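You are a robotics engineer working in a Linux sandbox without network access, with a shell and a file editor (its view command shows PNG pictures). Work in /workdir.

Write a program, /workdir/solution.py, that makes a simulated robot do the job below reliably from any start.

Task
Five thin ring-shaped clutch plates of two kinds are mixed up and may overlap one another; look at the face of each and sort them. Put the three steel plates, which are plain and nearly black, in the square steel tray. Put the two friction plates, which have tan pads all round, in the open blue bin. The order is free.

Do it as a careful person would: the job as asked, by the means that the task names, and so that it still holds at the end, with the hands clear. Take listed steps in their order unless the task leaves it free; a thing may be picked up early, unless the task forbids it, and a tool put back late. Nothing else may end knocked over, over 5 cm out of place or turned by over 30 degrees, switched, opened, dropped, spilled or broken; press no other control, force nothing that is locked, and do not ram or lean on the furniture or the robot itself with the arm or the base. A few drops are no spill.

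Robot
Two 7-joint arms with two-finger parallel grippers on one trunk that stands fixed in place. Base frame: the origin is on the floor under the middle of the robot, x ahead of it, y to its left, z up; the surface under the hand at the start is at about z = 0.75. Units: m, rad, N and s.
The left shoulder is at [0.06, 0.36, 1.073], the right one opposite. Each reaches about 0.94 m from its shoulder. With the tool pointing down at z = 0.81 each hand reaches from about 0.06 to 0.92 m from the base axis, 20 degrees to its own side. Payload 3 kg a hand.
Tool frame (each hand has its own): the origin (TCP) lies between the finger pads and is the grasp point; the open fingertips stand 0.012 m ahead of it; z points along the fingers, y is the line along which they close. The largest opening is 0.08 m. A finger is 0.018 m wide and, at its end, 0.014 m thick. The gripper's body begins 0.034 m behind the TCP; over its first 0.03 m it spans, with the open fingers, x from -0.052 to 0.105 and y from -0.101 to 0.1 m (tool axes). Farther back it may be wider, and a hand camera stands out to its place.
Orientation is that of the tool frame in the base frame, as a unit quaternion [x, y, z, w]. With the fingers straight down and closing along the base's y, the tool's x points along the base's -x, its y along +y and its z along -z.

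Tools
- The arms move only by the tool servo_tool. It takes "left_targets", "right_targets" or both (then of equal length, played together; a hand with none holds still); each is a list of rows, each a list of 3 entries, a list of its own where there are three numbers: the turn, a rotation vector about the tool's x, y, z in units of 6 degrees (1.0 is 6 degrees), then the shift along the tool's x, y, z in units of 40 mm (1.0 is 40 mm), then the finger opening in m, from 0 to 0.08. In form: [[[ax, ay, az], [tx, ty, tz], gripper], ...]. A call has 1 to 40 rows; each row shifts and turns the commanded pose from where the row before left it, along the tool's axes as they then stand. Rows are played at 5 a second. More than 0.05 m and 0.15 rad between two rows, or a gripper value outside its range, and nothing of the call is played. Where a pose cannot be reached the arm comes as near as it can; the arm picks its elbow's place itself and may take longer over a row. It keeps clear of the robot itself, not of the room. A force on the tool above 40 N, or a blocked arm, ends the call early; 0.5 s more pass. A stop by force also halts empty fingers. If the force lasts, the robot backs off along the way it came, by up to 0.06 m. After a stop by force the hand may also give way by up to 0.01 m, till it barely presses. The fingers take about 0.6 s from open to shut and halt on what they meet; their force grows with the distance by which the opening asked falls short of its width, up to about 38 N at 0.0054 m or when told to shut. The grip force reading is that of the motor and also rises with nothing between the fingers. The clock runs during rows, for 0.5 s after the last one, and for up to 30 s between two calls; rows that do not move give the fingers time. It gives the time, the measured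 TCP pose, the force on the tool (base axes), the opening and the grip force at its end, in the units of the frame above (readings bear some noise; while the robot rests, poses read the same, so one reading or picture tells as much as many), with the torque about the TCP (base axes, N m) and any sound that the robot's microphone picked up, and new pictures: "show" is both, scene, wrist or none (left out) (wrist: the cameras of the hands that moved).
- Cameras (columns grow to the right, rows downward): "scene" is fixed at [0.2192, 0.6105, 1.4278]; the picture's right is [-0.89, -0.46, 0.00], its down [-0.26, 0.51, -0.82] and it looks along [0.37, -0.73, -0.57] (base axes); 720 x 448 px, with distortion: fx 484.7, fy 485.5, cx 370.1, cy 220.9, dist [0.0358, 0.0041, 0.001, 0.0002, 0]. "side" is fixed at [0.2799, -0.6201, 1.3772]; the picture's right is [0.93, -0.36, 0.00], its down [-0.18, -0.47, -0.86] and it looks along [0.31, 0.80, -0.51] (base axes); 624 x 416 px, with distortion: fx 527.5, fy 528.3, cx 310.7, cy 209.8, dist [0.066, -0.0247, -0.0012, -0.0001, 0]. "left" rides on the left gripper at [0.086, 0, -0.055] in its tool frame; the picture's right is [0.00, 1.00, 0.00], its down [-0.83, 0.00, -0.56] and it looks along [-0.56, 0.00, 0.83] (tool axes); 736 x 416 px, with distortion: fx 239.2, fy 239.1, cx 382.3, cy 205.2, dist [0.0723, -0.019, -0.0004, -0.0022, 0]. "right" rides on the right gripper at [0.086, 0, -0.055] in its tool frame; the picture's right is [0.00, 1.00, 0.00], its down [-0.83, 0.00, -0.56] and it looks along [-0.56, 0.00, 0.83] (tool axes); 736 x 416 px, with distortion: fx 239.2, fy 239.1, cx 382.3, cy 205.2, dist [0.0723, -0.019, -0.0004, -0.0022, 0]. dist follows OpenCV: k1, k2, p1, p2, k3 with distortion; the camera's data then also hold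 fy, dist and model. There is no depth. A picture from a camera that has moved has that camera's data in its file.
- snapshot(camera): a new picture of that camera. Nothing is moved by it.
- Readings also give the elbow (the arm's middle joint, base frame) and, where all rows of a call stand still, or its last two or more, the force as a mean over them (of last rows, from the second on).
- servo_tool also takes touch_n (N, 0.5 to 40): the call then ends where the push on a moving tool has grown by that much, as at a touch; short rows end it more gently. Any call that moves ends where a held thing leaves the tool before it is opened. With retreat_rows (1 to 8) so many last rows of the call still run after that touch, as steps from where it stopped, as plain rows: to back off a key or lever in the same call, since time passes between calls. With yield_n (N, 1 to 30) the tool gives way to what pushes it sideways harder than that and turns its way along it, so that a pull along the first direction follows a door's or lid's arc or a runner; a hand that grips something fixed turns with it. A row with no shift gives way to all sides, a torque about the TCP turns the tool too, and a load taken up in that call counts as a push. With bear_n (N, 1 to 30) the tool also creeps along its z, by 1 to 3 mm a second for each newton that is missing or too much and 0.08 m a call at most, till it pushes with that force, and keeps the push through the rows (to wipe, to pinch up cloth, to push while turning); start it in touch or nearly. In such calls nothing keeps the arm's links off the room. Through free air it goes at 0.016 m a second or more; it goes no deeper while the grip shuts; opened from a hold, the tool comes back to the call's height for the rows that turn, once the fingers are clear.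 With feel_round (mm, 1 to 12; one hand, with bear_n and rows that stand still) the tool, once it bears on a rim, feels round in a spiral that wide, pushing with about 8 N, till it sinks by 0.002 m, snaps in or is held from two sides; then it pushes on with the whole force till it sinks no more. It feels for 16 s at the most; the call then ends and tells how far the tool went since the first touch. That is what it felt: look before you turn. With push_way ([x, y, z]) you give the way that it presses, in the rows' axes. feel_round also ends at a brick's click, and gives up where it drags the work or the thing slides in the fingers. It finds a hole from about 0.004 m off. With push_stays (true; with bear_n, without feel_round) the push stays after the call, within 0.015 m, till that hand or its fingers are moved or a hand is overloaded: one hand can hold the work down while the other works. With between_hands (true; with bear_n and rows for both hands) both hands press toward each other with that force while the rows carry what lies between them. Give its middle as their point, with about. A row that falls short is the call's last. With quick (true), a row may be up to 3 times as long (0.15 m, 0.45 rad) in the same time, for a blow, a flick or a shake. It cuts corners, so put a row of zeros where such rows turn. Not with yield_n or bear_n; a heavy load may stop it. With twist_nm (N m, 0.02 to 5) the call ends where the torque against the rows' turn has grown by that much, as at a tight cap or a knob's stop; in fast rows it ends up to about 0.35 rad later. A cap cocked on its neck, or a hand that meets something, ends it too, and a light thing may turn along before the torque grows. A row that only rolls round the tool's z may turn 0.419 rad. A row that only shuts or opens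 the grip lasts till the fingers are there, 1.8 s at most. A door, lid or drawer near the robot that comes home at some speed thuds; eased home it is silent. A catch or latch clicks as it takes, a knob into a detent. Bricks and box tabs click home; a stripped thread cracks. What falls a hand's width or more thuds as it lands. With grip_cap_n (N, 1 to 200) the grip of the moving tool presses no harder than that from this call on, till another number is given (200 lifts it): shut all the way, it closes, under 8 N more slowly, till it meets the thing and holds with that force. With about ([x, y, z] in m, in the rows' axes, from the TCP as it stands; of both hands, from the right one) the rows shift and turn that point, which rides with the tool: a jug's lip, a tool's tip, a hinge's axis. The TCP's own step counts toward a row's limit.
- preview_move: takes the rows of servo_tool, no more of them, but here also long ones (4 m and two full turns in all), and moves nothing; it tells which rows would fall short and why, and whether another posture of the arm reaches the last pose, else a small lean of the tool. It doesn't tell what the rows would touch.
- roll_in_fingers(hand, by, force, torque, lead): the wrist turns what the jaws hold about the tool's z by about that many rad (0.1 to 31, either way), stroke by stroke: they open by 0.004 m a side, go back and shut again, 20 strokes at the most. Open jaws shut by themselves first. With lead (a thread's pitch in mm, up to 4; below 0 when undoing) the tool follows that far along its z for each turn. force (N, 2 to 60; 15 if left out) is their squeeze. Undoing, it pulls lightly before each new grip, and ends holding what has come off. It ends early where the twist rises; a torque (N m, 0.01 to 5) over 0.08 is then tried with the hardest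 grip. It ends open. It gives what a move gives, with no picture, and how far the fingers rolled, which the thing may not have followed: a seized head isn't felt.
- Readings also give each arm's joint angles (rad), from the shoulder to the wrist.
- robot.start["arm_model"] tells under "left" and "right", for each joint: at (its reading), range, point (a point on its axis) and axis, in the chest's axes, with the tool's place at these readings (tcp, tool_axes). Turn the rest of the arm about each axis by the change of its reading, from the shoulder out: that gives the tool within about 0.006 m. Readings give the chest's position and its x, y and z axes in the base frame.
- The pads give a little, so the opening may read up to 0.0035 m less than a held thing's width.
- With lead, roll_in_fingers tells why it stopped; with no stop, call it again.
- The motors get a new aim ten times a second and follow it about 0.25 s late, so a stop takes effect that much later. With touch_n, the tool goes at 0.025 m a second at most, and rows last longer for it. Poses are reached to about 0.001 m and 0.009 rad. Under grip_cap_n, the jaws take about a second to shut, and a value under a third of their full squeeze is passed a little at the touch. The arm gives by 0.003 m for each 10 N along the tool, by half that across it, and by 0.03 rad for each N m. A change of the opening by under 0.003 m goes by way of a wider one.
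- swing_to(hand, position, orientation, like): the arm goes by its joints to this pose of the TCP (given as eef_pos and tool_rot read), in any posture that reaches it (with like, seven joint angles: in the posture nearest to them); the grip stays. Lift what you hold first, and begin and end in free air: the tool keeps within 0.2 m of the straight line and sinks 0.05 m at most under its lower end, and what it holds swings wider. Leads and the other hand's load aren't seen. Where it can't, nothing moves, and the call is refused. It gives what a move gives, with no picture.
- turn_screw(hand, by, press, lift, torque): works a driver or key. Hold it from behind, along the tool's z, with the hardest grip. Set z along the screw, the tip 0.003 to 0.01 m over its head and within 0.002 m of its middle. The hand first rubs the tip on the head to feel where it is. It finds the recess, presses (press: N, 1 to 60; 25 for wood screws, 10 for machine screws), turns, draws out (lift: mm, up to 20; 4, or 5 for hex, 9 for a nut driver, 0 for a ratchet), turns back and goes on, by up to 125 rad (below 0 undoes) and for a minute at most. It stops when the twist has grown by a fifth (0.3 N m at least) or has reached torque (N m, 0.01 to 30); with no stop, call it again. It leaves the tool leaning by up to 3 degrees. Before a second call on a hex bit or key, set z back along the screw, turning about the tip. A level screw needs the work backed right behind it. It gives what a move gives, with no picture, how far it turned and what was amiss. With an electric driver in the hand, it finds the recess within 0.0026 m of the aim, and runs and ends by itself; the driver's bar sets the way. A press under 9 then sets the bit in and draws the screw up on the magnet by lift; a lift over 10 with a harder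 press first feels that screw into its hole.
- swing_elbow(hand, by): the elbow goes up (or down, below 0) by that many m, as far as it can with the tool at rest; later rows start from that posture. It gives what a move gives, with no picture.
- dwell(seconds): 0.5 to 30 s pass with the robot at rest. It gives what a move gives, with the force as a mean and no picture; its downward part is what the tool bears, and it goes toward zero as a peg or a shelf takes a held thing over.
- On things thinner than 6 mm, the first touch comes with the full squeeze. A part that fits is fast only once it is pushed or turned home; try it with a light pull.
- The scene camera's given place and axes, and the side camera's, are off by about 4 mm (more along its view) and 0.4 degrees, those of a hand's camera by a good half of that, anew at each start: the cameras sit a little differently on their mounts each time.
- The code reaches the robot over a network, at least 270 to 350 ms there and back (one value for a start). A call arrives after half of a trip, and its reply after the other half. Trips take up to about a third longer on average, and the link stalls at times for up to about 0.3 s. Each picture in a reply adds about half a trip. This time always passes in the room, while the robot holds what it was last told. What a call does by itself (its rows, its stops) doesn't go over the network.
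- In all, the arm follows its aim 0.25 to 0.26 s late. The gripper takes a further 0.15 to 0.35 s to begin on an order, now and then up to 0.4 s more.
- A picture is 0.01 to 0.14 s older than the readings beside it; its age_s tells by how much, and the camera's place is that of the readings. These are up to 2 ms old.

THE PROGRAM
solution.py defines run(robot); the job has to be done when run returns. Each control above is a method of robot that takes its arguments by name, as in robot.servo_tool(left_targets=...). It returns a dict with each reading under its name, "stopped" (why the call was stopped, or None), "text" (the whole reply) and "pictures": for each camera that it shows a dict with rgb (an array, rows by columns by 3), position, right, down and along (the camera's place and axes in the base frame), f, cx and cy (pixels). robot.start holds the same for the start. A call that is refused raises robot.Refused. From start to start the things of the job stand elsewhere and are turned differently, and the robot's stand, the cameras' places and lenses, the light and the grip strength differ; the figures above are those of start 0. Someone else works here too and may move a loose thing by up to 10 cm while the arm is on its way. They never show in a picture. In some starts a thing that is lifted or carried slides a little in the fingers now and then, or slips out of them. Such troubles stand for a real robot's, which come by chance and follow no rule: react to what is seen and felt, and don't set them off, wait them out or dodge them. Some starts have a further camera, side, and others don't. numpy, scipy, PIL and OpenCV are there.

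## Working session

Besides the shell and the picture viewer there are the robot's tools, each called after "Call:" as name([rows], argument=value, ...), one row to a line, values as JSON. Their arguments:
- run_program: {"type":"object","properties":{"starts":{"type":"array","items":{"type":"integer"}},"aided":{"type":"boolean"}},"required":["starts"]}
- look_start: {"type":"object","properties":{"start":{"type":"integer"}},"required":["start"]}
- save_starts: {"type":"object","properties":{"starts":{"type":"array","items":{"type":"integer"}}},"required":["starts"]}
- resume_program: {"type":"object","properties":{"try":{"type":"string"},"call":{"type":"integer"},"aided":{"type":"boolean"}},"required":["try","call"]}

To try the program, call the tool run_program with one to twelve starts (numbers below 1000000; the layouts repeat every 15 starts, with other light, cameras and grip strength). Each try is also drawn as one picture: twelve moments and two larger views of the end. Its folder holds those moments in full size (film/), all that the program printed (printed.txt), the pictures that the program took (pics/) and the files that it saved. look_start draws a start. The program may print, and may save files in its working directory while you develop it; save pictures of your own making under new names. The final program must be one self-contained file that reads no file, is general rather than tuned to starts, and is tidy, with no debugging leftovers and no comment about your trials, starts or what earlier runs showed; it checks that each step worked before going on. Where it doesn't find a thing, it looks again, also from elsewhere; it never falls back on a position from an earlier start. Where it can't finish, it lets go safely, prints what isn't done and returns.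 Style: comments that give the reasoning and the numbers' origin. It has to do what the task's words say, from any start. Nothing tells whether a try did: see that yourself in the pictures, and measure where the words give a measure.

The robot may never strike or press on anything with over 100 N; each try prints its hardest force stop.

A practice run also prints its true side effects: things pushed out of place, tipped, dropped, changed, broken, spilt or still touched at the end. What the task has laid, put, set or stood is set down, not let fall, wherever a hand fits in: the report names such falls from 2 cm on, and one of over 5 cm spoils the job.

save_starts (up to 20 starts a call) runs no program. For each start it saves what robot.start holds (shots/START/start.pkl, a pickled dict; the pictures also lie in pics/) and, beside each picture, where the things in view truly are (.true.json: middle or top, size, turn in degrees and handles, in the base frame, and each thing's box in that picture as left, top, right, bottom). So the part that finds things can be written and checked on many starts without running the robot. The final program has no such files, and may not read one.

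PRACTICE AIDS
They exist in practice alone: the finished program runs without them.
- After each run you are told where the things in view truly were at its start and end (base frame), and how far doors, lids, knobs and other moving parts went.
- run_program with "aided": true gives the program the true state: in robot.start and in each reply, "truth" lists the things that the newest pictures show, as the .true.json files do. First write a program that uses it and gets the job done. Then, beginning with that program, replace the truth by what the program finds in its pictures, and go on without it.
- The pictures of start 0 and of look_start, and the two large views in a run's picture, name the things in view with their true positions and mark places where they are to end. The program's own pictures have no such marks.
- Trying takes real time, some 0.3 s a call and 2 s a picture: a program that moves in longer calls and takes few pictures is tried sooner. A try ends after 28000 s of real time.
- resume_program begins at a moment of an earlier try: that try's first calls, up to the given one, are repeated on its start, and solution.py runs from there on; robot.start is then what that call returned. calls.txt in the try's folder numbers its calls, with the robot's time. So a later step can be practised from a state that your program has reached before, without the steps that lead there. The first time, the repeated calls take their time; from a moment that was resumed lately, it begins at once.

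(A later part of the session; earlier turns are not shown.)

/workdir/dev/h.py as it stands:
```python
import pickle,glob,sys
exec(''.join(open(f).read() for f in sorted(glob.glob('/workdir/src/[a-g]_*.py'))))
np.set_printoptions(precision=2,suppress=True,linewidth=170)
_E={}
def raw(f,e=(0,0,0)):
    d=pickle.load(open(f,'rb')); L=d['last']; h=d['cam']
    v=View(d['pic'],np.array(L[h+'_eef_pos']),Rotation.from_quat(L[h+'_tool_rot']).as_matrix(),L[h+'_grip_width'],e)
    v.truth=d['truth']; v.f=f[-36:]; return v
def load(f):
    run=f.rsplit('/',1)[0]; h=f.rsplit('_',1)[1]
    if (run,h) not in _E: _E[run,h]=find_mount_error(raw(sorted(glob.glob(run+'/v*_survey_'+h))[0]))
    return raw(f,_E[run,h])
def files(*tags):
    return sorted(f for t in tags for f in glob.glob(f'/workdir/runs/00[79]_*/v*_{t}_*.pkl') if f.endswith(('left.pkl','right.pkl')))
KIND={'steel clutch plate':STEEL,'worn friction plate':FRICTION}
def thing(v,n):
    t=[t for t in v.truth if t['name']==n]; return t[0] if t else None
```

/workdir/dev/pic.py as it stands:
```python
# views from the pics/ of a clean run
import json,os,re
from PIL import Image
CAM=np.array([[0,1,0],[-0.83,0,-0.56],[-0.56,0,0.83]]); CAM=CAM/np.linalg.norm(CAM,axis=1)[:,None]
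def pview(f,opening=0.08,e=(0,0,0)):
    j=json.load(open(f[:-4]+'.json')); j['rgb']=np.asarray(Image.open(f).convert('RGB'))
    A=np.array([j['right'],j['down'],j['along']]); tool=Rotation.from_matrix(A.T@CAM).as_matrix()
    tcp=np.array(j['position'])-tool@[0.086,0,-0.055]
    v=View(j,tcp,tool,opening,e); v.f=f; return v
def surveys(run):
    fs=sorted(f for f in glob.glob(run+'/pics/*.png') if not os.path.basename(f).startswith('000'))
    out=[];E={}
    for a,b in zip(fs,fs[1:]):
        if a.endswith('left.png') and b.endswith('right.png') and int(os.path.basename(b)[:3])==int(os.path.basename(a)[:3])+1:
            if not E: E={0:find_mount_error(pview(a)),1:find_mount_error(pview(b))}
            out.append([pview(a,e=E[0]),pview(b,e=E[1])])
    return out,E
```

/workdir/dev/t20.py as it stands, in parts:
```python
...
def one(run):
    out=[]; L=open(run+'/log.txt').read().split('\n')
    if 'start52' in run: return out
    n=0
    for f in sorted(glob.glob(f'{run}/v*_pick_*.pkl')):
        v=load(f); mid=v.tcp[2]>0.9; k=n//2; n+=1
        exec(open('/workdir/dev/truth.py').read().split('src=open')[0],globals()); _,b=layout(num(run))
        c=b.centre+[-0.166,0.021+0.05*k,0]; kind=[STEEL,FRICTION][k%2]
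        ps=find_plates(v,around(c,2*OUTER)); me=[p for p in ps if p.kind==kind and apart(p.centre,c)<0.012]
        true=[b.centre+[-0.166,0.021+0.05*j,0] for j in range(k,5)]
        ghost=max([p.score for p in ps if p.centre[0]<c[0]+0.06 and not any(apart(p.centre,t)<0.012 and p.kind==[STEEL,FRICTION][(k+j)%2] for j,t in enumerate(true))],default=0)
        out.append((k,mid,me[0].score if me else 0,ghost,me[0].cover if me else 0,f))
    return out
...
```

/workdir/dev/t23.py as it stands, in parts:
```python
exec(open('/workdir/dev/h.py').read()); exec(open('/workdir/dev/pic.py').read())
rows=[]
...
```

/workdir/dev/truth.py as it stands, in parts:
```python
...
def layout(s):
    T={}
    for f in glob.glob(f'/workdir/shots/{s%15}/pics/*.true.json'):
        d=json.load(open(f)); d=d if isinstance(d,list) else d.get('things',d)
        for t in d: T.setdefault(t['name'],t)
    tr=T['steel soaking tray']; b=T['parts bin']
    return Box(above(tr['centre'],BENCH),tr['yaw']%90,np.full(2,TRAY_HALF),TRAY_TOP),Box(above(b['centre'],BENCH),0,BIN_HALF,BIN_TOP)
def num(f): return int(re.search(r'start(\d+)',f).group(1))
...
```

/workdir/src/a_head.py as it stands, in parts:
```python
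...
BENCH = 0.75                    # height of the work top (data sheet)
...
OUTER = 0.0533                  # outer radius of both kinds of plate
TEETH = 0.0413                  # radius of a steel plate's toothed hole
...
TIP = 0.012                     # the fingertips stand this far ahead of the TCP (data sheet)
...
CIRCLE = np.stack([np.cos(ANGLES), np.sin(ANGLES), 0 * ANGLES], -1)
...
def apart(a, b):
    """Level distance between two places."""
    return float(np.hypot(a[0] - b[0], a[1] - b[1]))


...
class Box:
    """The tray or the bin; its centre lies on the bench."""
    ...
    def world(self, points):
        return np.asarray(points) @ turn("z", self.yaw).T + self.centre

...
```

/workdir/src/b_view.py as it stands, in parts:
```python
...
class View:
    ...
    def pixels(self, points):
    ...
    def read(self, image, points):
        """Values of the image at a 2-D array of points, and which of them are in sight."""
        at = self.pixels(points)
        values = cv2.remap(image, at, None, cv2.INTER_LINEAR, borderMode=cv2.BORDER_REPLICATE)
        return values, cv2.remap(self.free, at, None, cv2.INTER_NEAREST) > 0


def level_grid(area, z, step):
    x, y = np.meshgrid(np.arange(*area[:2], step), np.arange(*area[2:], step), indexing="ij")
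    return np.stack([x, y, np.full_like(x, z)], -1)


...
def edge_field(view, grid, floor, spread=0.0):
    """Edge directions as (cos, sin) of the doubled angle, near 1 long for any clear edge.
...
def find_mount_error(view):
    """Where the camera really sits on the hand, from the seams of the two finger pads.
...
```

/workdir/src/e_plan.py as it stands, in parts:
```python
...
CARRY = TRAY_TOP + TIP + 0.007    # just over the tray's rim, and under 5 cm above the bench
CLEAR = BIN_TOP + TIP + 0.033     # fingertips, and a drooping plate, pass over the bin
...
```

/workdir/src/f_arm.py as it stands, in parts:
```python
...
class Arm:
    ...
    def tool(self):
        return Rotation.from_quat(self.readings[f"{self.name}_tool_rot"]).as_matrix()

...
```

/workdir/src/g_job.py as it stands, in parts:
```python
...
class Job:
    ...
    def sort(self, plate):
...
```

View /workdir/dev/m58b.png

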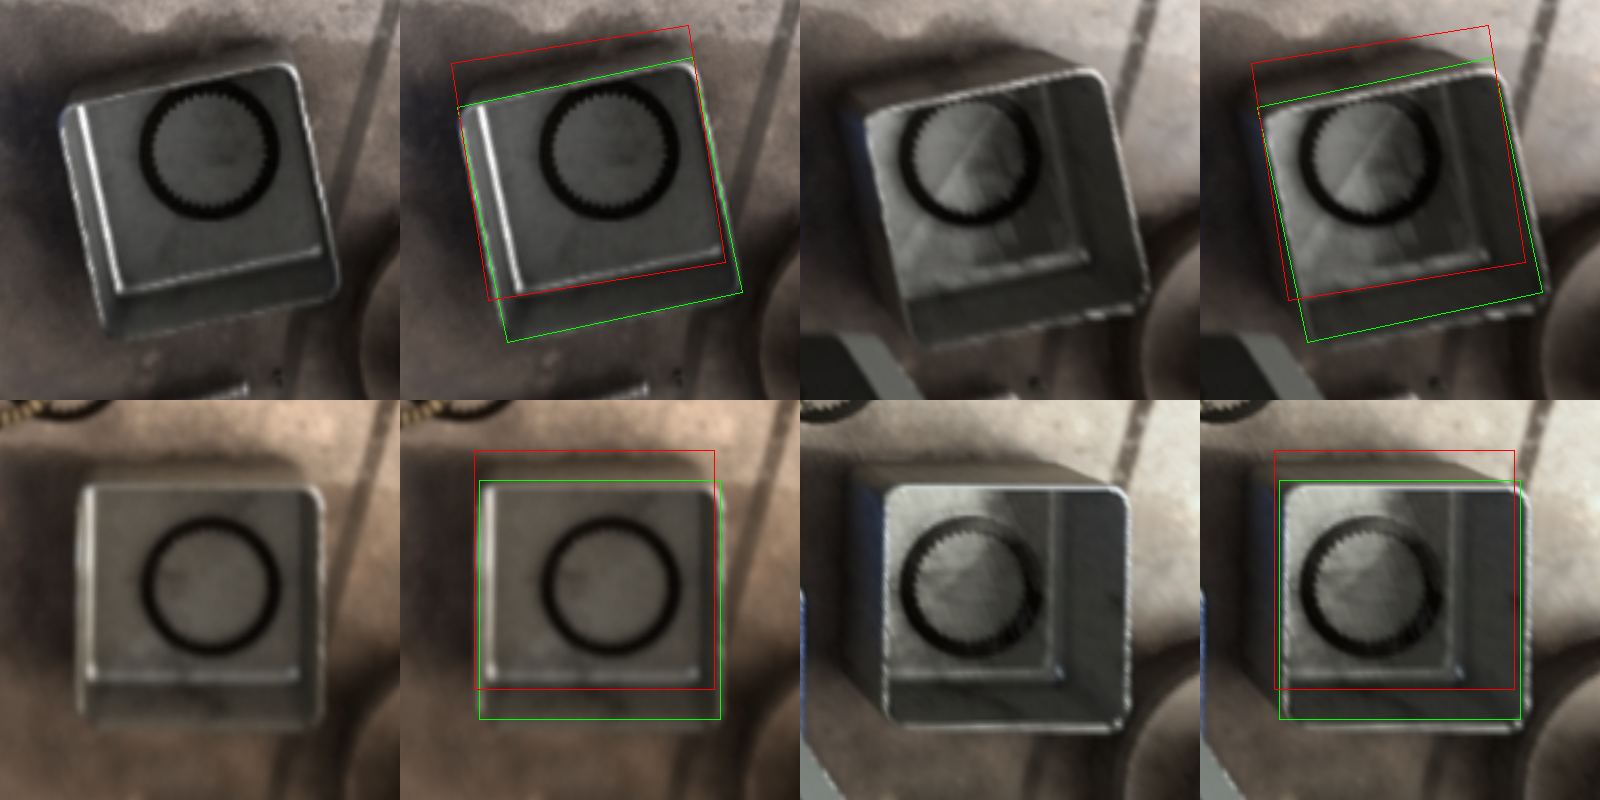

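```bash
cd /workdir && cat dev/truth.py | head -40; ls runs | sed 's/_.*//' | uniq -c | tr '\n' ' '; nproc; ls runs/023_start59/pics/*.png | xargs -n1 basename | tr '\n' ' '
```

```text
import json,re
def layout(s):
    T={}
    for f in glob.glob(f'/workdir/shots/{s%15}/pics/*.true.json'):
        d=json.load(open(f)); d=d if isinstance(d,list) else d.get('things',d)
        for t in d: T.setdefault(t['name'],t)
    tr=T['steel soaking tray']; b=T['parts bin']
    return Box(above(tr['centre'],BENCH),tr['yaw']%90,np.full(2,TRAY_HALF),TRAY_TOP),Box(above(b['centre'],BENCH),0,BIN_HALF,BIN_TOP)
def num(f): return int(re.search(r'start(\d+)',f).group(1))
src=open('/workdir/src/d_boxes.py').read().replace("best, tray = least, None","best, tray = 0.0, None").replace("    return tray\n","    return tray,best\n").replace("    return found if share > 2 / 3 else None","    return found,share")
exec(src)
def hide(v,centre,r0,r1):
    m=np.zeros_like(v.free)
    for r,c in ((r1,1),(r0,0)):
        cv2.fillPoly(m,[v.pixels(v.tcp+(centre+r*CIRCLE[::6])@v.tool.T).astype(np.int32)],c)
    v.free=v.free*(1-m)
      1 002       1 003       1 004       1 005       1 006       6 007       3 008      11 009       1 010       1 011       1 012       1 013       2 014      12 015       4 016       6 017      12 018       1 019       6 020      12 021       5 022      12 023 2
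000_left.png 000_right.png 000_scene.png 000_side.png 003_left.png 004_right.png 009_left.png 013_left.png 027_left.png 042_left.png 043_right.png 048_left.png 052_left.png 072_left.png 075_left.png 077_right.png 082_right.png 086_right.png 103_right.png 113_right.png 117_left.png 118_right.png 123_left.png 126_left.png 138_left.png 144_left.png 147_left.png 148_right.png 153_right.png 156_right.png 171_right.png 180_right.png 183_left.png 184_right.png 189_left.png 192_left.png 202_left.png 208_left.png 211_left.png 212_right.png 
```

```bash
cd /workdir && cat > dev/t24.py <<'E'
# data set of views with the true tray
exec(open('/workdir/dev/h.py').read()); exec(open('/workdir/dev/pic.py').read())
exec(open('/workdir/dev/truth.py').read().split('src=open')[0])
D={'survey':[],'low':[],'count':[]}
for run in sorted(glob.glob('/workdir/runs/0*')):
    if int(os.path.basename(run)[:3])<9: continue
    tr,b=layout(num(run))
    fs=sorted(f for f in glob.glob(run+'/pics/*.png') if not os.path.basename(f).startswith('000') and f.endswith(('left.png','right.png')))
    P={}
    for f in fs:
        j=json.load(open(f[:-4]+'.json')); A=np.array([j['right'],j['down'],j['along']]); tool=Rotation.from_matrix(A.T@CAM).as_matrix()
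        P[f]=np.array(j['position'])-tool@[0.086,0,-0.055]
    pairs=[(a,c) for a,c in zip(fs,fs[1:]) if a.endswith('left.png') and c.endswith('right.png') and P[a][2]>1.03 and P[c][2]>1.03]
    if not pairs: continue
    E=[find_mount_error(pview(f)) for f in pairs[0]]
    for p in pairs: D['survey'].append((run,p,E))
    for f in fs:
        e=E[f.endswith('right.png')]
        if apart(P[f],tr.centre)<0.06 and abs(P[f][2]-CARRY)<0.005: D['low'].append((run,(f,),[e]))
        if apart(P[f],tr.centre)<0.06 and abs(P[f][2]-CLEAR)<0.005: D['count'].append((run,(f,),[e]))
pickle.dump(D,open('/workdir/dev/trayset.pkl','wb'))
print({k:(len(v),len({x[0] for x in v})) for k,v in D.items()})
E
time python3 dev/t24.py
cat > dev/t25.py <<'E'
# mean edge response across the true tray's sides, by height and half width
exec(open('/workdir/dev/h.py').read()); exec(open('/workdir/dev/pic.py').read())
exec(open('/workdir/dev/truth.py').read().split('src=open')[0])
D=pickle.load(open('/workdir/dev/trayset.pkl','rb'))
zs=np.arange(0.748,0.797,0.003); out={}
for tag,op in (('survey',0.08),('count',0.036),('low',0.0525)):
    seen=set(); acc=[]
    for run,fs,E in D[tag]:
        if run in seen: continue
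        seen.add(run); tr,_=layout(num(run))
        for f,e in zip(fs,E):
            v=pview(f,op,e); M=[];S=[]
            for z in zs:
                g=level_grid((-0.12,0.1201,-0.12,0.1201),z-BENCH,0.002); c,s,sn=edge_field(v,tr.world(g),0.04,1.3)
                m=slice(28,93)
                M.append(c[60:,m].sum(1)+c[60::-1,m].sum(1)-c[m,60:].sum(0)-c[m,60::-1].sum(0))
                sn=sn.astype(float); S.append(sn[60:,m].sum(1)+sn[60::-1,m].sum(1)+sn[m,60:].sum(0)+sn[m,60::-1].sum(0))
            acc.append((np.array(M),np.array(S)))
    A=sum(a for a,_ in acc)/sum(s for _,s in acc)
    print(tag,len(acc)); print('z\\half',' '.join(f'{2*i:3d}' for i in range(32,52)))
    for z,r in zip(zs,A): print(f'{z:.3f} ',' '.join(f'{int(100*x):3d}' for x in r[32:52]))
E
time python3 dev/t25.py
```

```text
{'survey': (543, 83), 'low': (241, 82), 'count': (210, 71)}
survey 166
z\half  64  66  68  70  72  74  76  78  80  82  84  86  88  90  92  94  96  98 100 102
0.748   19  23  28  35  43  51  57  60  62  63  64  65  63  58  52  44  37  32  29  26
0.751   20  25  32  41  49  57  62  65  67  66  65  63  60  54  47  40  35  32  29  27
0.754   23  30  38  46  55  62  67  70  70  68  64  59  54  48  43  38  35  33  31  30
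0.757   26  34  43  52  60  67  71  72  71  66  60  54  48  43  41  38  37  36  35  34
0.760   29  38  48  58  66  71  72  71  68  63  56  49  44  41  40  40  40  40  39  37
0.763   32  42  53  62  69  72  71  68  63  58  51  46  43  41  42  43  44  44  42  40
0.766   35  45  55  64  69  70  68  64  59  53  48  45  44  44  46  47  48  47  45  42
0.769   36  45  54  61  66  67  65  61  56  51  48  47  47  49  51  51  51  49  46  42
0.772   35  42  49  56  60  61  60  58  54  51  50  51  53  55  55  54  52  49  45  40
0.775   32  37  42  48  53  55  56  55  55  55  57  59  60  60  59  56  52  47  41  35
0.778   28  30  34  39  44  49  52  54  57  62  66  68  67  64  60  55  49  42  35  29
0.781   23  24  27  30  36  42  48  55  63  70  75  76  72  66  58  51  43  34  28  23
0.784   20  20  21  23  28  36  47  59  69  77  80  79  75  66  56  44  34  26  22  20
0.787   16  16  17  19  24  34  49  63  73  79  81  79  74  65  51  37  26  21  20  20
0.790   13  14  16  20  28  38  50  61  70  76  78  76  70  60  46  32  23  20  20  20
0.793   11  14  19  26  34  41  48  56  64  70  71  68  62  53  42  32  25  21  20  20
0.796   13  18  25  32  38  42  45  50  55  59  60  58  54  47  40  33  28  24  22  20
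count 71
z\half  64  66  68  70  72  74  76  78  80  82  84  86  88  90  92  94  96  98 100 102
0.748   20  24  30  39  49  58  65  71  76  80  84  85  83  78  66  51  39  31  27  25
0.751   21  25  32  42  54  63  69  75  80  83  85  84  80  70  55  43  35  31  29  30
0.754   22  27  35  47  58  67  74  79  82  84  84  81  72  59  47  39  35  32  33  37
0.757   24  30  39  52  63  71  78  82  84  84  81  74  62  51  44  39  37  37  40  44
0.760   26  33  44  56  67  75  80  83  83  81  74  64  54  48  44  42  42  44  47  49
0.763   29  38  49  61  71  78  82  82  80  74  64  55  51  48  46  47  49  50  51  51
0.766   33  42  53  65  75  80  82  80  74  65  56  53  51  51  52  54  55  54  52  50
0.769   36  46  58  69  77  80  79  74  65  56  53  54  55  58  60  60  58  54  50  46
0.772   40  50  62  72  77  78  73  64  56  53  55  58  63  65  65  62  57  52  46  39
0.775   44  54  65  72  75  72  64  56  53  55  60  66  70  71  67  62  54  46  38  28
0.778   47  57  66  71  70  63  55  52  55  60  68  74  75  72  66  58  48  38  27  17
0.781   50  58  64  66  61  54  51  54  61  69  76  79  77  71  62  50  38  26  16  10
0.784   50  57  60  57  52  50  53  60  69  77  81  81  75  66  54  39  25  15   9   8
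0.787   49  53  52  48  48  52  60  69  77  82  82  79  70  58  42  26  15  10   9   8
0.790   45  45  43  44  50  59  68  76  81  83  81  74  62  46  29  16  10   9   9   9
0.793   39  37  40  47  57  67  75  80  82  81  76  66  50  33  19  12  10   9   9   9
0.796   31  34  43  54  65  73  78  80  80  76  67  53  37  23  15  11  10  10   9   9
low 82
z\half  64  66  68  70  72  74  76  78  80  82  84  86  88  90  92  94  96  98 100 102
0.748   -1   0   3  10  21  30  39  46  52  55  56  56  55  55  55  55  53  48  41  32
0.751    0   1   6  15  28  40  49  55  57  58  57  57  56  56  54  51  46  39  32  25
0.754    2   5  12  25  40  50  56  58  58  58  58  56  54  52  48  43  38  32  26  20
0.757    6  12  23  36  47  54  57  59  59  58  56  53  48  44  41  37  33  28  22  17
0.760   15  22  31  41  50  55  58  59  57  54  49  44  41  39  37  35  30  25  20  16
0.763   21  26  34  44  52  56  57  55  50  46  42  39  38  37  36  33  29  24  19  15
0.766   23  29  38  47  52  52  50  46  43  40  37  36  37  37  36  33  28  23  19  16
0.769   26  32  39  44  45  44  42  40  38  37  36  37  39  39  38  34  28  23  20  17
0.772   26  30  33  36  37  37  37  37  37  37  38  40  42  42  39  34  28  23  19  16
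0.775   21  24  27  30  33  34  36  38  39  41  43  45  46  45  40  32  25  20  19  20
0.778   16  20  24  29  32  35  38  40  42  44  47  48  47  43  37  30  25  24  26  30
0.781   15  20  26  30  34  38  41  44  45  47  49  50  48  44  39  35  34  35  36  36
0.784   17  23  28  33  37  41  43  45  47  50  53  55  55  53  47  42  38  35  32  27
0.787   21  27  31  35  38  41  45  49  54  61  66  68  64  55  44  35  28  21  15  12
0.790   24  29  33  36  40  47  55  63  69  73  73  67  57  42  26  16  12  11  11  11
0.793   25  30  36  43  52  61  68  72  73  71  64  51  34  19  12  11  11  11  11  10
0.796   31  40  48  55  61  66  69  68  62  54  44  34  23  14  11  10  10   9   9   9
real	0m31.540s
user	0m24.811s
sys	0m6.536s

real	0m28.908s
user	0m28.112s
sys	0m0.652s
```

```bash
cd /workdir && cat > dev/t26.py <<'E'
exec(open('/workdir/dev/h.py').read()); exec(open('/workdir/dev/pic.py').read())
exec(open('/workdir/dev/truth.py').read().split('src=open')[0])
from multiprocessing import Pool
cv2.setNumThreads(1)
D=pickle.load(open('/workdir/dev/trayset.pkl','rb'))
LEVELS=((0.785,42),(0.787,42),(0.789,41),(0.757,39),(0.760,38))
def maps(views,tr,R=30):
    # sides[level, yaw, side, x, y] in the frame of the true tray
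    out=[]
    for z,half in LEVELS:
        o=[]
        for dy in (-3,0,3):
            b=Box(tr.centre,tr.yaw+dy,tr.half,tr.top); n=R+60
            g=b.world(level_grid((-n*0.002,n*0.002+1e-4)*2,z-BENCH,0.002))
            F=sum(np.stack(edge_field(v,g,0.04,1.3),-1) for v in views).astype(np.float32)
            across,seen=F[...,0].copy(),F[...,2].copy(); sides=[]
            for axis,sign,window in ((0,1,(65,1)),(1,-1,(1,65))):
                line=sign*cv2.blur(across,window)/np.maximum(cv2.blur(seen,window),0.6)
                sides+=[np.roll(line,half,axis)[60:-60,60:-60],np.roll(line,-half,axis)[60:-60,60:-60]]
            o.append(sides)
        out.append(o)
    return np.array(out,np.float16)
def one(a):
    tag,(run,fs,E)=a; tr,_=layout(num(run)); op={'survey':0.08,'count':0.036,'low':0.0525}[tag]
    vs=[pview(f,op,e) for f,e in zip(fs,E)]
    if tag=='survey': return [('pair',fs[0],maps(vs,tr)),('left',fs[0],maps(vs[:1],tr))]
    if tag=='low':
        w=pview(fs[0],op,E[0]); m=np.zeros_like(w.free)
        for r,c in ((OUTER+0.004,1),(TEETH-0.005,0)): cv2.fillPoly(m,[w.pixels(w.tcp+([0,0,TIP-0.003]+r*CIRCLE[::6])@w.tool.T).astype(np.int32)],c)
        w.free[m>0]=0
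        return [(tag,fs[0],maps(vs,tr)),('lowhid',fs[0],maps([w],tr))]
    return [(tag,fs[0],maps(vs,tr))]
jobs=[]
from collections import Counter
for tag in D:
    c=Counter()
    for x in D[tag]:
        c[x[0]]+=1
        if tag!='survey' or c[x[0]] in (1,3,5): jobs.append((tag,x))
with Pool(2) as p: R=sum(p.map(one,jobs,8),[])
pickle.dump(R,open('/workdir/dev/traymaps.pkl','wb')); print(len(R))
E
time python3 dev/t26.py
cat > dev/t27.py <<'E'
import pickle,numpy as np
np.set_printoptions(precision=2,suppress=True,linewidth=170)
R=pickle.load(open('/workdir/dev/traymaps.pkl','rb'))
x,y=np.mgrid[-30:31,-30:31]*2.0; d=np.hypot(x,y)
def sq(S): return (S.mean(1)+S.min(1))/2
V={'rim785':lambda M:sq(M[0]),'rim787':lambda M:sq(M[1]),'rim789':lambda M:sq(M[2]),
   'sum787':lambda M:(sq(M[1])+sq(M[3]))/2,'side787':lambda M:sq((M[1]+M[3])/2),'side789':lambda M:sq((M[2]+M[3])/2),'side789b':lambda M:sq((M[2]+M[4])/2),'side2:1':lambda M:sq((2*M[2]+M[3])/3),'sum789':lambda M:(sq(M[2])+sq(M[3]))/2}
for tag in ('pair','left','count','low','lowhid'):
    print(tag)
    for name,fn in V.items():
        o=[]
        for t,f,M in R:
            if t!=tag: continue
            s=fn(M.astype(np.float32)).max(0); k=np.unravel_index(s.argmax(),s.shape)
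            o.append((d[k],s[d<=8].max(),s[d>=16].max(),f))
        A=np.array([r[:3] for r in o]); m=A[:,1]-A[:,2]
        print(f'  {name:9s} n={len(A)} err50/95/max',np.percentile(A[:,0],[50,95,100]),'>9mm',(A[:,0]>9).sum(),'true',np.percentile(A[:,1],[0,2,10,50]),'ghost',np.percentile(A[:,2],[50,90,100]),'margin',np.percentile(m,[0,2,10,50]), o[m.argmin()][3][14:-4] if name=='side789' else '')
E
python3 dev/t27.py
```

```text
1142
pair
  rim785    n=225 err50/95/max [ 2.    4.47 52.15] >9mm 4 true [0.24 0.62 0.68 0.77] ghost [0.56 0.67 0.86] margin [-0.62  0.    0.07  0.19] 
  rim787    n=225 err50/95/max [ 2.83  4.47 52.35] >9mm 3 true [0.24 0.63 0.68 0.78] ghost [0.55 0.66 0.87] margin [-0.61  0.01  0.08  0.2 ] 
  rim789    n=225 err50/95/max [ 4.47  7.21 50.36] >9mm 6 true [0.23 0.61 0.67 0.77] ghost [0.58 0.68 0.85] margin [-0.6  -0.01  0.05  0.18] 
  sum787    n=225 err50/95/max [ 2.83  5.93 52.15] >9mm 3 true [0.1  0.56 0.62 0.73] ghost [0.45 0.52 0.78] margin [-0.68  0.13  0.17  0.27] 
  side787   n=225 err50/95/max [ 2.83  6.   52.15] >9mm 2 true [0.13 0.61 0.66 0.76] ghost [0.46 0.54 0.8 ] margin [-0.66  0.16  0.2   0.28] 
  side789   n=225 err50/95/max [ 2.83  6.32 50.36] >9mm 2 true [0.12 0.6  0.64 0.75] ghost [0.47 0.55 0.78] margin [-0.65  0.14  0.18  0.27] 016_start5/pics/065_left
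  side789b  n=225 err50/95/max [ 2.83  6.32 50.36] >9mm 2 true [0.12 0.63 0.67 0.75] ghost [0.48 0.56 0.77] margin [-0.65  0.14  0.18  0.26] 
  side2:1   n=225 err50/95/max [ 2.83  5.66 50.04] >9mm 2 true [0.16 0.62 0.67 0.76] ghost [0.51 0.59 0.81] margin [-0.64  0.12  0.15  0.23] 
  sum789    n=225 err50/95/max [ 2.83  6.32 50.16] >9mm 2 true [0.1  0.56 0.61 0.72] ghost [0.45 0.53 0.76] margin [-0.66  0.12  0.16  0.26] 
left
  rim785    n=225 err50/95/max [ 2.83 22.36 52.15] >9mm 33 true [0.2  0.54 0.64 0.79] ghost [0.63 0.71 0.82] margin [-0.61 -0.12 -0.03  0.14] 
  rim787    n=225 err50/95/max [ 4.   22.71 52.35] >9mm 28 true [0.2  0.54 0.64 0.79] ghost [0.62 0.7  0.82] margin [-0.6  -0.11 -0.02  0.15] 
  rim789    n=225 err50/95/max [ 4.47 24.33 50.36] >9mm 38 true [0.2  0.53 0.64 0.78] ghost [0.65 0.72 0.81] margin [-0.59 -0.13 -0.06  0.1 ] 
  sum787    n=225 err50/95/max [ 2.83  8.   52.15] >9mm 4 true [0.14 0.5  0.63 0.78] ghost [0.47 0.57 0.83] margin [-0.69  0.06  0.15  0.31] 
  side787   n=225 err50/95/max [ 2.83  7.03 50.36] >9mm 3 true [0.16 0.58 0.67 0.82] ghost [0.53 0.61 0.83] margin [-0.66  0.1   0.16  0.26] 
  side789   n=225 err50/95/max [ 2.83  7.03 50.36] >9mm 5 true [0.16 0.58 0.66 0.8 ] ghost [0.53 0.61 0.82] margin [-0.64  0.09  0.15  0.25] 016_start5/pics/065_left
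  side789b  n=225 err50/95/max [ 2.83  6.32 50.16] >9mm 2 true [0.16 0.59 0.67 0.81] ghost [0.54 0.62 0.81] margin [-0.63  0.1   0.15  0.25] 
  side2:1   n=225 err50/95/max [ 2.83  6.32 50.36] >9mm 4 true [0.17 0.58 0.66 0.79] ghost [0.57 0.64 0.82] margin [-0.62  0.02  0.1   0.21] 
  sum789    n=225 err50/95/max [ 4.    8.   50.16] >9mm 5 true [0.15 0.49 0.63 0.78] ghost [0.48 0.57 0.82] margin [-0.67  0.04  0.15  0.3 ] 
count
  rim785    n=210 err50/95/max [ 2.83  6.   56.57] >9mm 2 true [0.13 0.69 0.76 0.83] ghost [0.53 0.63 0.89] margin [-0.76  0.1   0.2   0.3 ] 
  rim787    n=210 err50/95/max [ 2.    5.12 54.59] >9mm 2 true [0.12 0.69 0.76 0.83] ghost [0.52 0.63 0.89] margin [-0.77  0.12  0.19  0.3 ] 
  rim789    n=210 err50/95/max [ 2.    4.47 54.59] >9mm 2 true [0.13 0.7  0.76 0.83] ghost [0.52 0.63 0.89] margin [-0.76  0.1   0.2   0.3 ] 
  sum787    n=210 err50/95/max [ 2.    4.47 54.33] >9mm 2 true [0.19 0.62 0.72 0.82] ghost [0.49 0.58 0.87] margin [-0.68  0.19  0.24  0.31] 
  side787   n=210 err50/95/max [ 2.    4.47 54.33] >9mm 2 true [0.19 0.62 0.72 0.84] ghost [0.55 0.64 0.87] margin [-0.68  0.14  0.2   0.28] 
  side789   n=210 err50/95/max [ 2.    5.31 52.35] >9mm 2 true [0.19 0.62 0.74 0.84] ghost [0.56 0.65 0.88] margin [-0.69  0.12  0.2   0.27] 016_start5/pics/162_left
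  side789b  n=210 err50/95/max [ 2.    6.   52.15] >9mm 2 true [0.19 0.61 0.71 0.83] ghost [0.57 0.66 0.86] margin [-0.68  0.11  0.17  0.25] 
  side2:1   n=210 err50/95/max [ 2.    4.47 54.33] >9mm 2 true [0.17 0.64 0.75 0.84] ghost [0.52 0.62 0.88] margin [-0.71  0.15  0.22  0.31] 
  sum789    n=210 err50/95/max [ 2.    6.32 54.33] >9mm 2 true [0.19 0.62 0.73 0.82] ghost [0.5  0.59 0.88] margin [-0.69  0.18  0.24  0.32] 
low
  rim785    n=241 err50/95/max [10.  17.2 60.3] >9mm 150 true [0.08 0.34 0.46 0.58] ghost [0.55 0.64 0.7 ] margin [-0.57 -0.12 -0.06  0.02] 
  rim787    n=241 err50/95/max [ 5.66 10.77 56.57] >9mm 23 true [0.15 0.4  0.53 0.66] ghost [0.48 0.6  0.72] margin [-0.55 -0.03  0.05  0.13] 
  rim789    n=241 err50/95/max [ 4.    8.25 52.15] >9mm 5 true [0.16 0.42 0.53 0.66] ghost [0.44 0.55 0.69] margin [-0.53  0.03  0.09  0.2 ] 
  sum787    n=241 err50/95/max [ 4.47  8.94 54.59] >9mm 11 true [0.09 0.3  0.44 0.56] ghost [0.38 0.48 0.63] margin [-0.54  0.04  0.08  0.17] 
  side787   n=241 err50/95/max [ 4.47 10.   54.59] >9mm 14 true [0.11 0.3  0.45 0.57] ghost [0.39 0.5  0.63] margin [-0.52  0.04  0.08  0.16] 
  side789   n=241 err50/95/max [ 2.83  7.21 54.04] >9mm 4 true [0.12 0.31 0.47 0.58] ghost [0.37 0.47 0.63] margin [-0.51  0.05  0.11  0.2 ] 016_start5/pics/218_left
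  side789b  n=241 err50/95/max [ 2.83  7.21 54.04] >9mm 4 true [0.12 0.3  0.46 0.57] ghost [0.36 0.46 0.63] margin [-0.51  0.06  0.11  0.2 ] 
  side2:1   n=241 err50/95/max [ 4.    8.   54.04] >9mm 6 true [0.13 0.32 0.48 0.6 ] ghost [0.38 0.48 0.65] margin [-0.52  0.06  0.11  0.2 ] 
  sum789    n=241 err50/95/max [ 2.83  7.21 52.15] >9mm 6 true [0.1  0.31 0.44 0.56] ghost [0.35 0.45 0.63] margin [-0.53  0.07  0.12  0.21] 
lowhid
  rim785    n=241 err50/95/max [12.81 20.   61.35] >9mm 204 true [0.05 0.27 0.33 0.44] ghost [0.48 0.6  0.68] margin [-0.54 -0.17 -0.12 -0.03] 
  rim787    n=241 err50/95/max [ 8.49 14.42 54.92] >9mm 89 true [0.12 0.32 0.43 0.54] ghost [0.44 0.57 0.68] margin [-0.5  -0.08  0.    0.08] 
  rim789    n=241 err50/95/max [ 6.   10.2  52.61] >9mm 29 true [0.12 0.34 0.45 0.56] ghost [0.38 0.52 0.65] margin [-0.49  0.01  0.05  0.15] 
  sum787    n=241 err50/95/max [ 5.66 10.   54.92] >9mm 20 true [0.07 0.21 0.38 0.48] ghost [0.34 0.44 0.61] margin [-0.54  0.02  0.06  0.14] 
  side787   n=241 err50/95/max [ 5.66  8.94 54.59] >9mm 8 true [0.08 0.21 0.41 0.53] ghost [0.36 0.47 0.62] margin [-0.52  0.02  0.07  0.15] 
  side789   n=241 err50/95/max [ 4.    7.21 52.35] >9mm 5 true [0.08 0.21 0.43 0.54] ghost [0.35 0.44 0.62] margin [-0.5   0.02  0.09  0.19] 016_start5/pics/218_left
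  side789b  n=241 err50/95/max [ 2.83  6.32 52.35] >9mm 5 true [0.1  0.22 0.43 0.53] ghost [0.34 0.41 0.62] margin [-0.5   0.02  0.1   0.19] 
  side2:1   n=241 err50/95/max [ 4.47  8.25 52.61] >9mm 4 true [0.09 0.28 0.46 0.55] ghost [0.35 0.45 0.63] margin [-0.5   0.05  0.1   0.19] 
  sum789    n=241 err50/95/max [ 4.47  8.94 52.35] >9mm 11 true [0.07 0.21 0.4  0.5 ] ghost [0.32 0.41 0.61] margin [-0.52  0.02  0.09  0.18] 
real	1m36.350s
user	3m4.099s
sys	0m2.619s
```

```bash
cd /workdir && grep -n -i "tray" dev/f1.py | head; cat > dev/t28.py <<'E'
import pickle,numpy as np
from PIL import Image
np.set_printoptions(precision=2,suppress=True,linewidth=170)
R=pickle.load(open('/workdir/dev/traymaps.pkl','rb'))
x,y=np.mgrid[-30:31,-30:31]*2.0; d=np.hypot(x,y)
def sq(S): return (S.mean(1)+S.min(1))/2
o=[]
for t,f,M in R:
    if t!='low': continue
    M=M.astype(np.float32); S=(M[2]+M[4])/2; s=sq(S); k=np.unravel_index(s.argmax(),s.shape); s=s.max(0)
    near=np.where(d<=8,s,-9); kk=np.unravel_index(near.argmax(),near.shape)
    o.append((near.max(),s[d>=16].max(),d[k[1:]],f,M[2][1][:,kk[0],kk[1]],M[4][1][:,kk[0],kk[1]]))
o.sort(key=lambda r:r[0])
for r in o[:12]: print(f'{r[0]:.2f} {r[1]:.2f} {r[2]:4.1f}',r[3][14:],r[4],r[5])
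print([ (round(float(r[0]-r[1]),2),r[3][14:-9]) for r in sorted(o,key=lambda r:r[0]-r[1])[:8]])
W=Image.new('RGB',(736*2,416*3))
for i,r in enumerate(o[:6]): W.paste(Image.open(r[3]).convert('RGB'),(736*(i%2),416*(i//2)))
W.save('/workdir/dev/m59.png')
E
python3 dev/t28.py
```

```text
9:_tray, _bin, _pick = Job.lay_in_tray, Job.lay_in_bin, Job.pick
15:def lay_in_tray(self, arm, yaw, ft):
19:            if self.bin.gap((self.tray.centre + d)[None]) > 0.12 and apart(self.tray.centre + d, self.bin.centre + [0.151, 0.534, 0]) > 0.24 and self.tray.centre[0] + d[0] < 0.8: break
20:        self.tray.centre = self.tray.centre + d; print('tray off', d.round(3))
21:    return _tray(self, arm, yaw, ft)
25:Job.pick, Job.lay_in_tray, Job.lay_in_bin = pick, lay_in_tray, lay_in_bin
0.12 0.63 54.0 016_start5/pics/218_left.png [ 0.02  0.41 -0.02  0.69] [ 0.05 -0.01 -0.05  0.69]
0.25 0.25 13.4 009_start10/pics/085_left.png [0.22 0.   0.01 0.77] [0.32 0.3  0.32 0.45]
0.26 0.21  4.5 009_start8/pics/139_left.png [0.52 0.13 0.6  0.72] [ 0.31 -0.03  0.76  0.8 ]
0.27 0.25 12.0 022_start8/pics/074_left.png [0.08 0.41 0.36 0.92] [0.19 0.32 0.16 0.84]
0.28 0.26 12.0 017_start8/pics/073_left.png [0.14 0.77 0.31 0.94] [0.08 0.44 0.18 0.74]
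0.30 0.20  2.8 009_start8/pics/163_left.png [0.51 0.19 0.66 0.77] [ 0.52 -0.04  0.81  0.8 ]
0.35 0.25  8.2 009_start8/pics/084_left.png [0.59 0.3  0.63 0.81] [ 0.65 -0.01  0.53  0.77]
0.36 0.25  8.2 009_start8/pics/023_left.png [0.6  0.37 0.58 0.76] [0.29 0.08 0.44 0.78]
0.39 0.32  2.8 015_start24/pics/096_left.png [0.89 0.64 0.58 0.31] [0.7  0.58 0.68 0.13]
0.40 0.30  2.0 018_start39/pics/093_left.png [0.82 0.62 0.86 0.43] [0.63 0.42 0.54 0.07]
0.40 0.30  4.0 021_start41/pics/103_left.png [0.91 0.57 0.56 0.45] [0.72 0.53 0.39 0.08]
0.40 0.30  2.0 021_start51/pics/099_left.png [0.94 0.6  0.59 0.41] [0.69 0.5  0.68 0.08]
[(-0.51, '016_start5/pics/218'), (-0.0, '009_start10/pics/085'), (0.02, '022_start8/pics/074'), (0.02, '017_start8/pics/073'), (0.05, '009_start8/pics/139'), (0.06, '023_start54/pics/101'), (0.07, '015_start24/pics/096'), (0.07, '009_start12/pics/087')]
```

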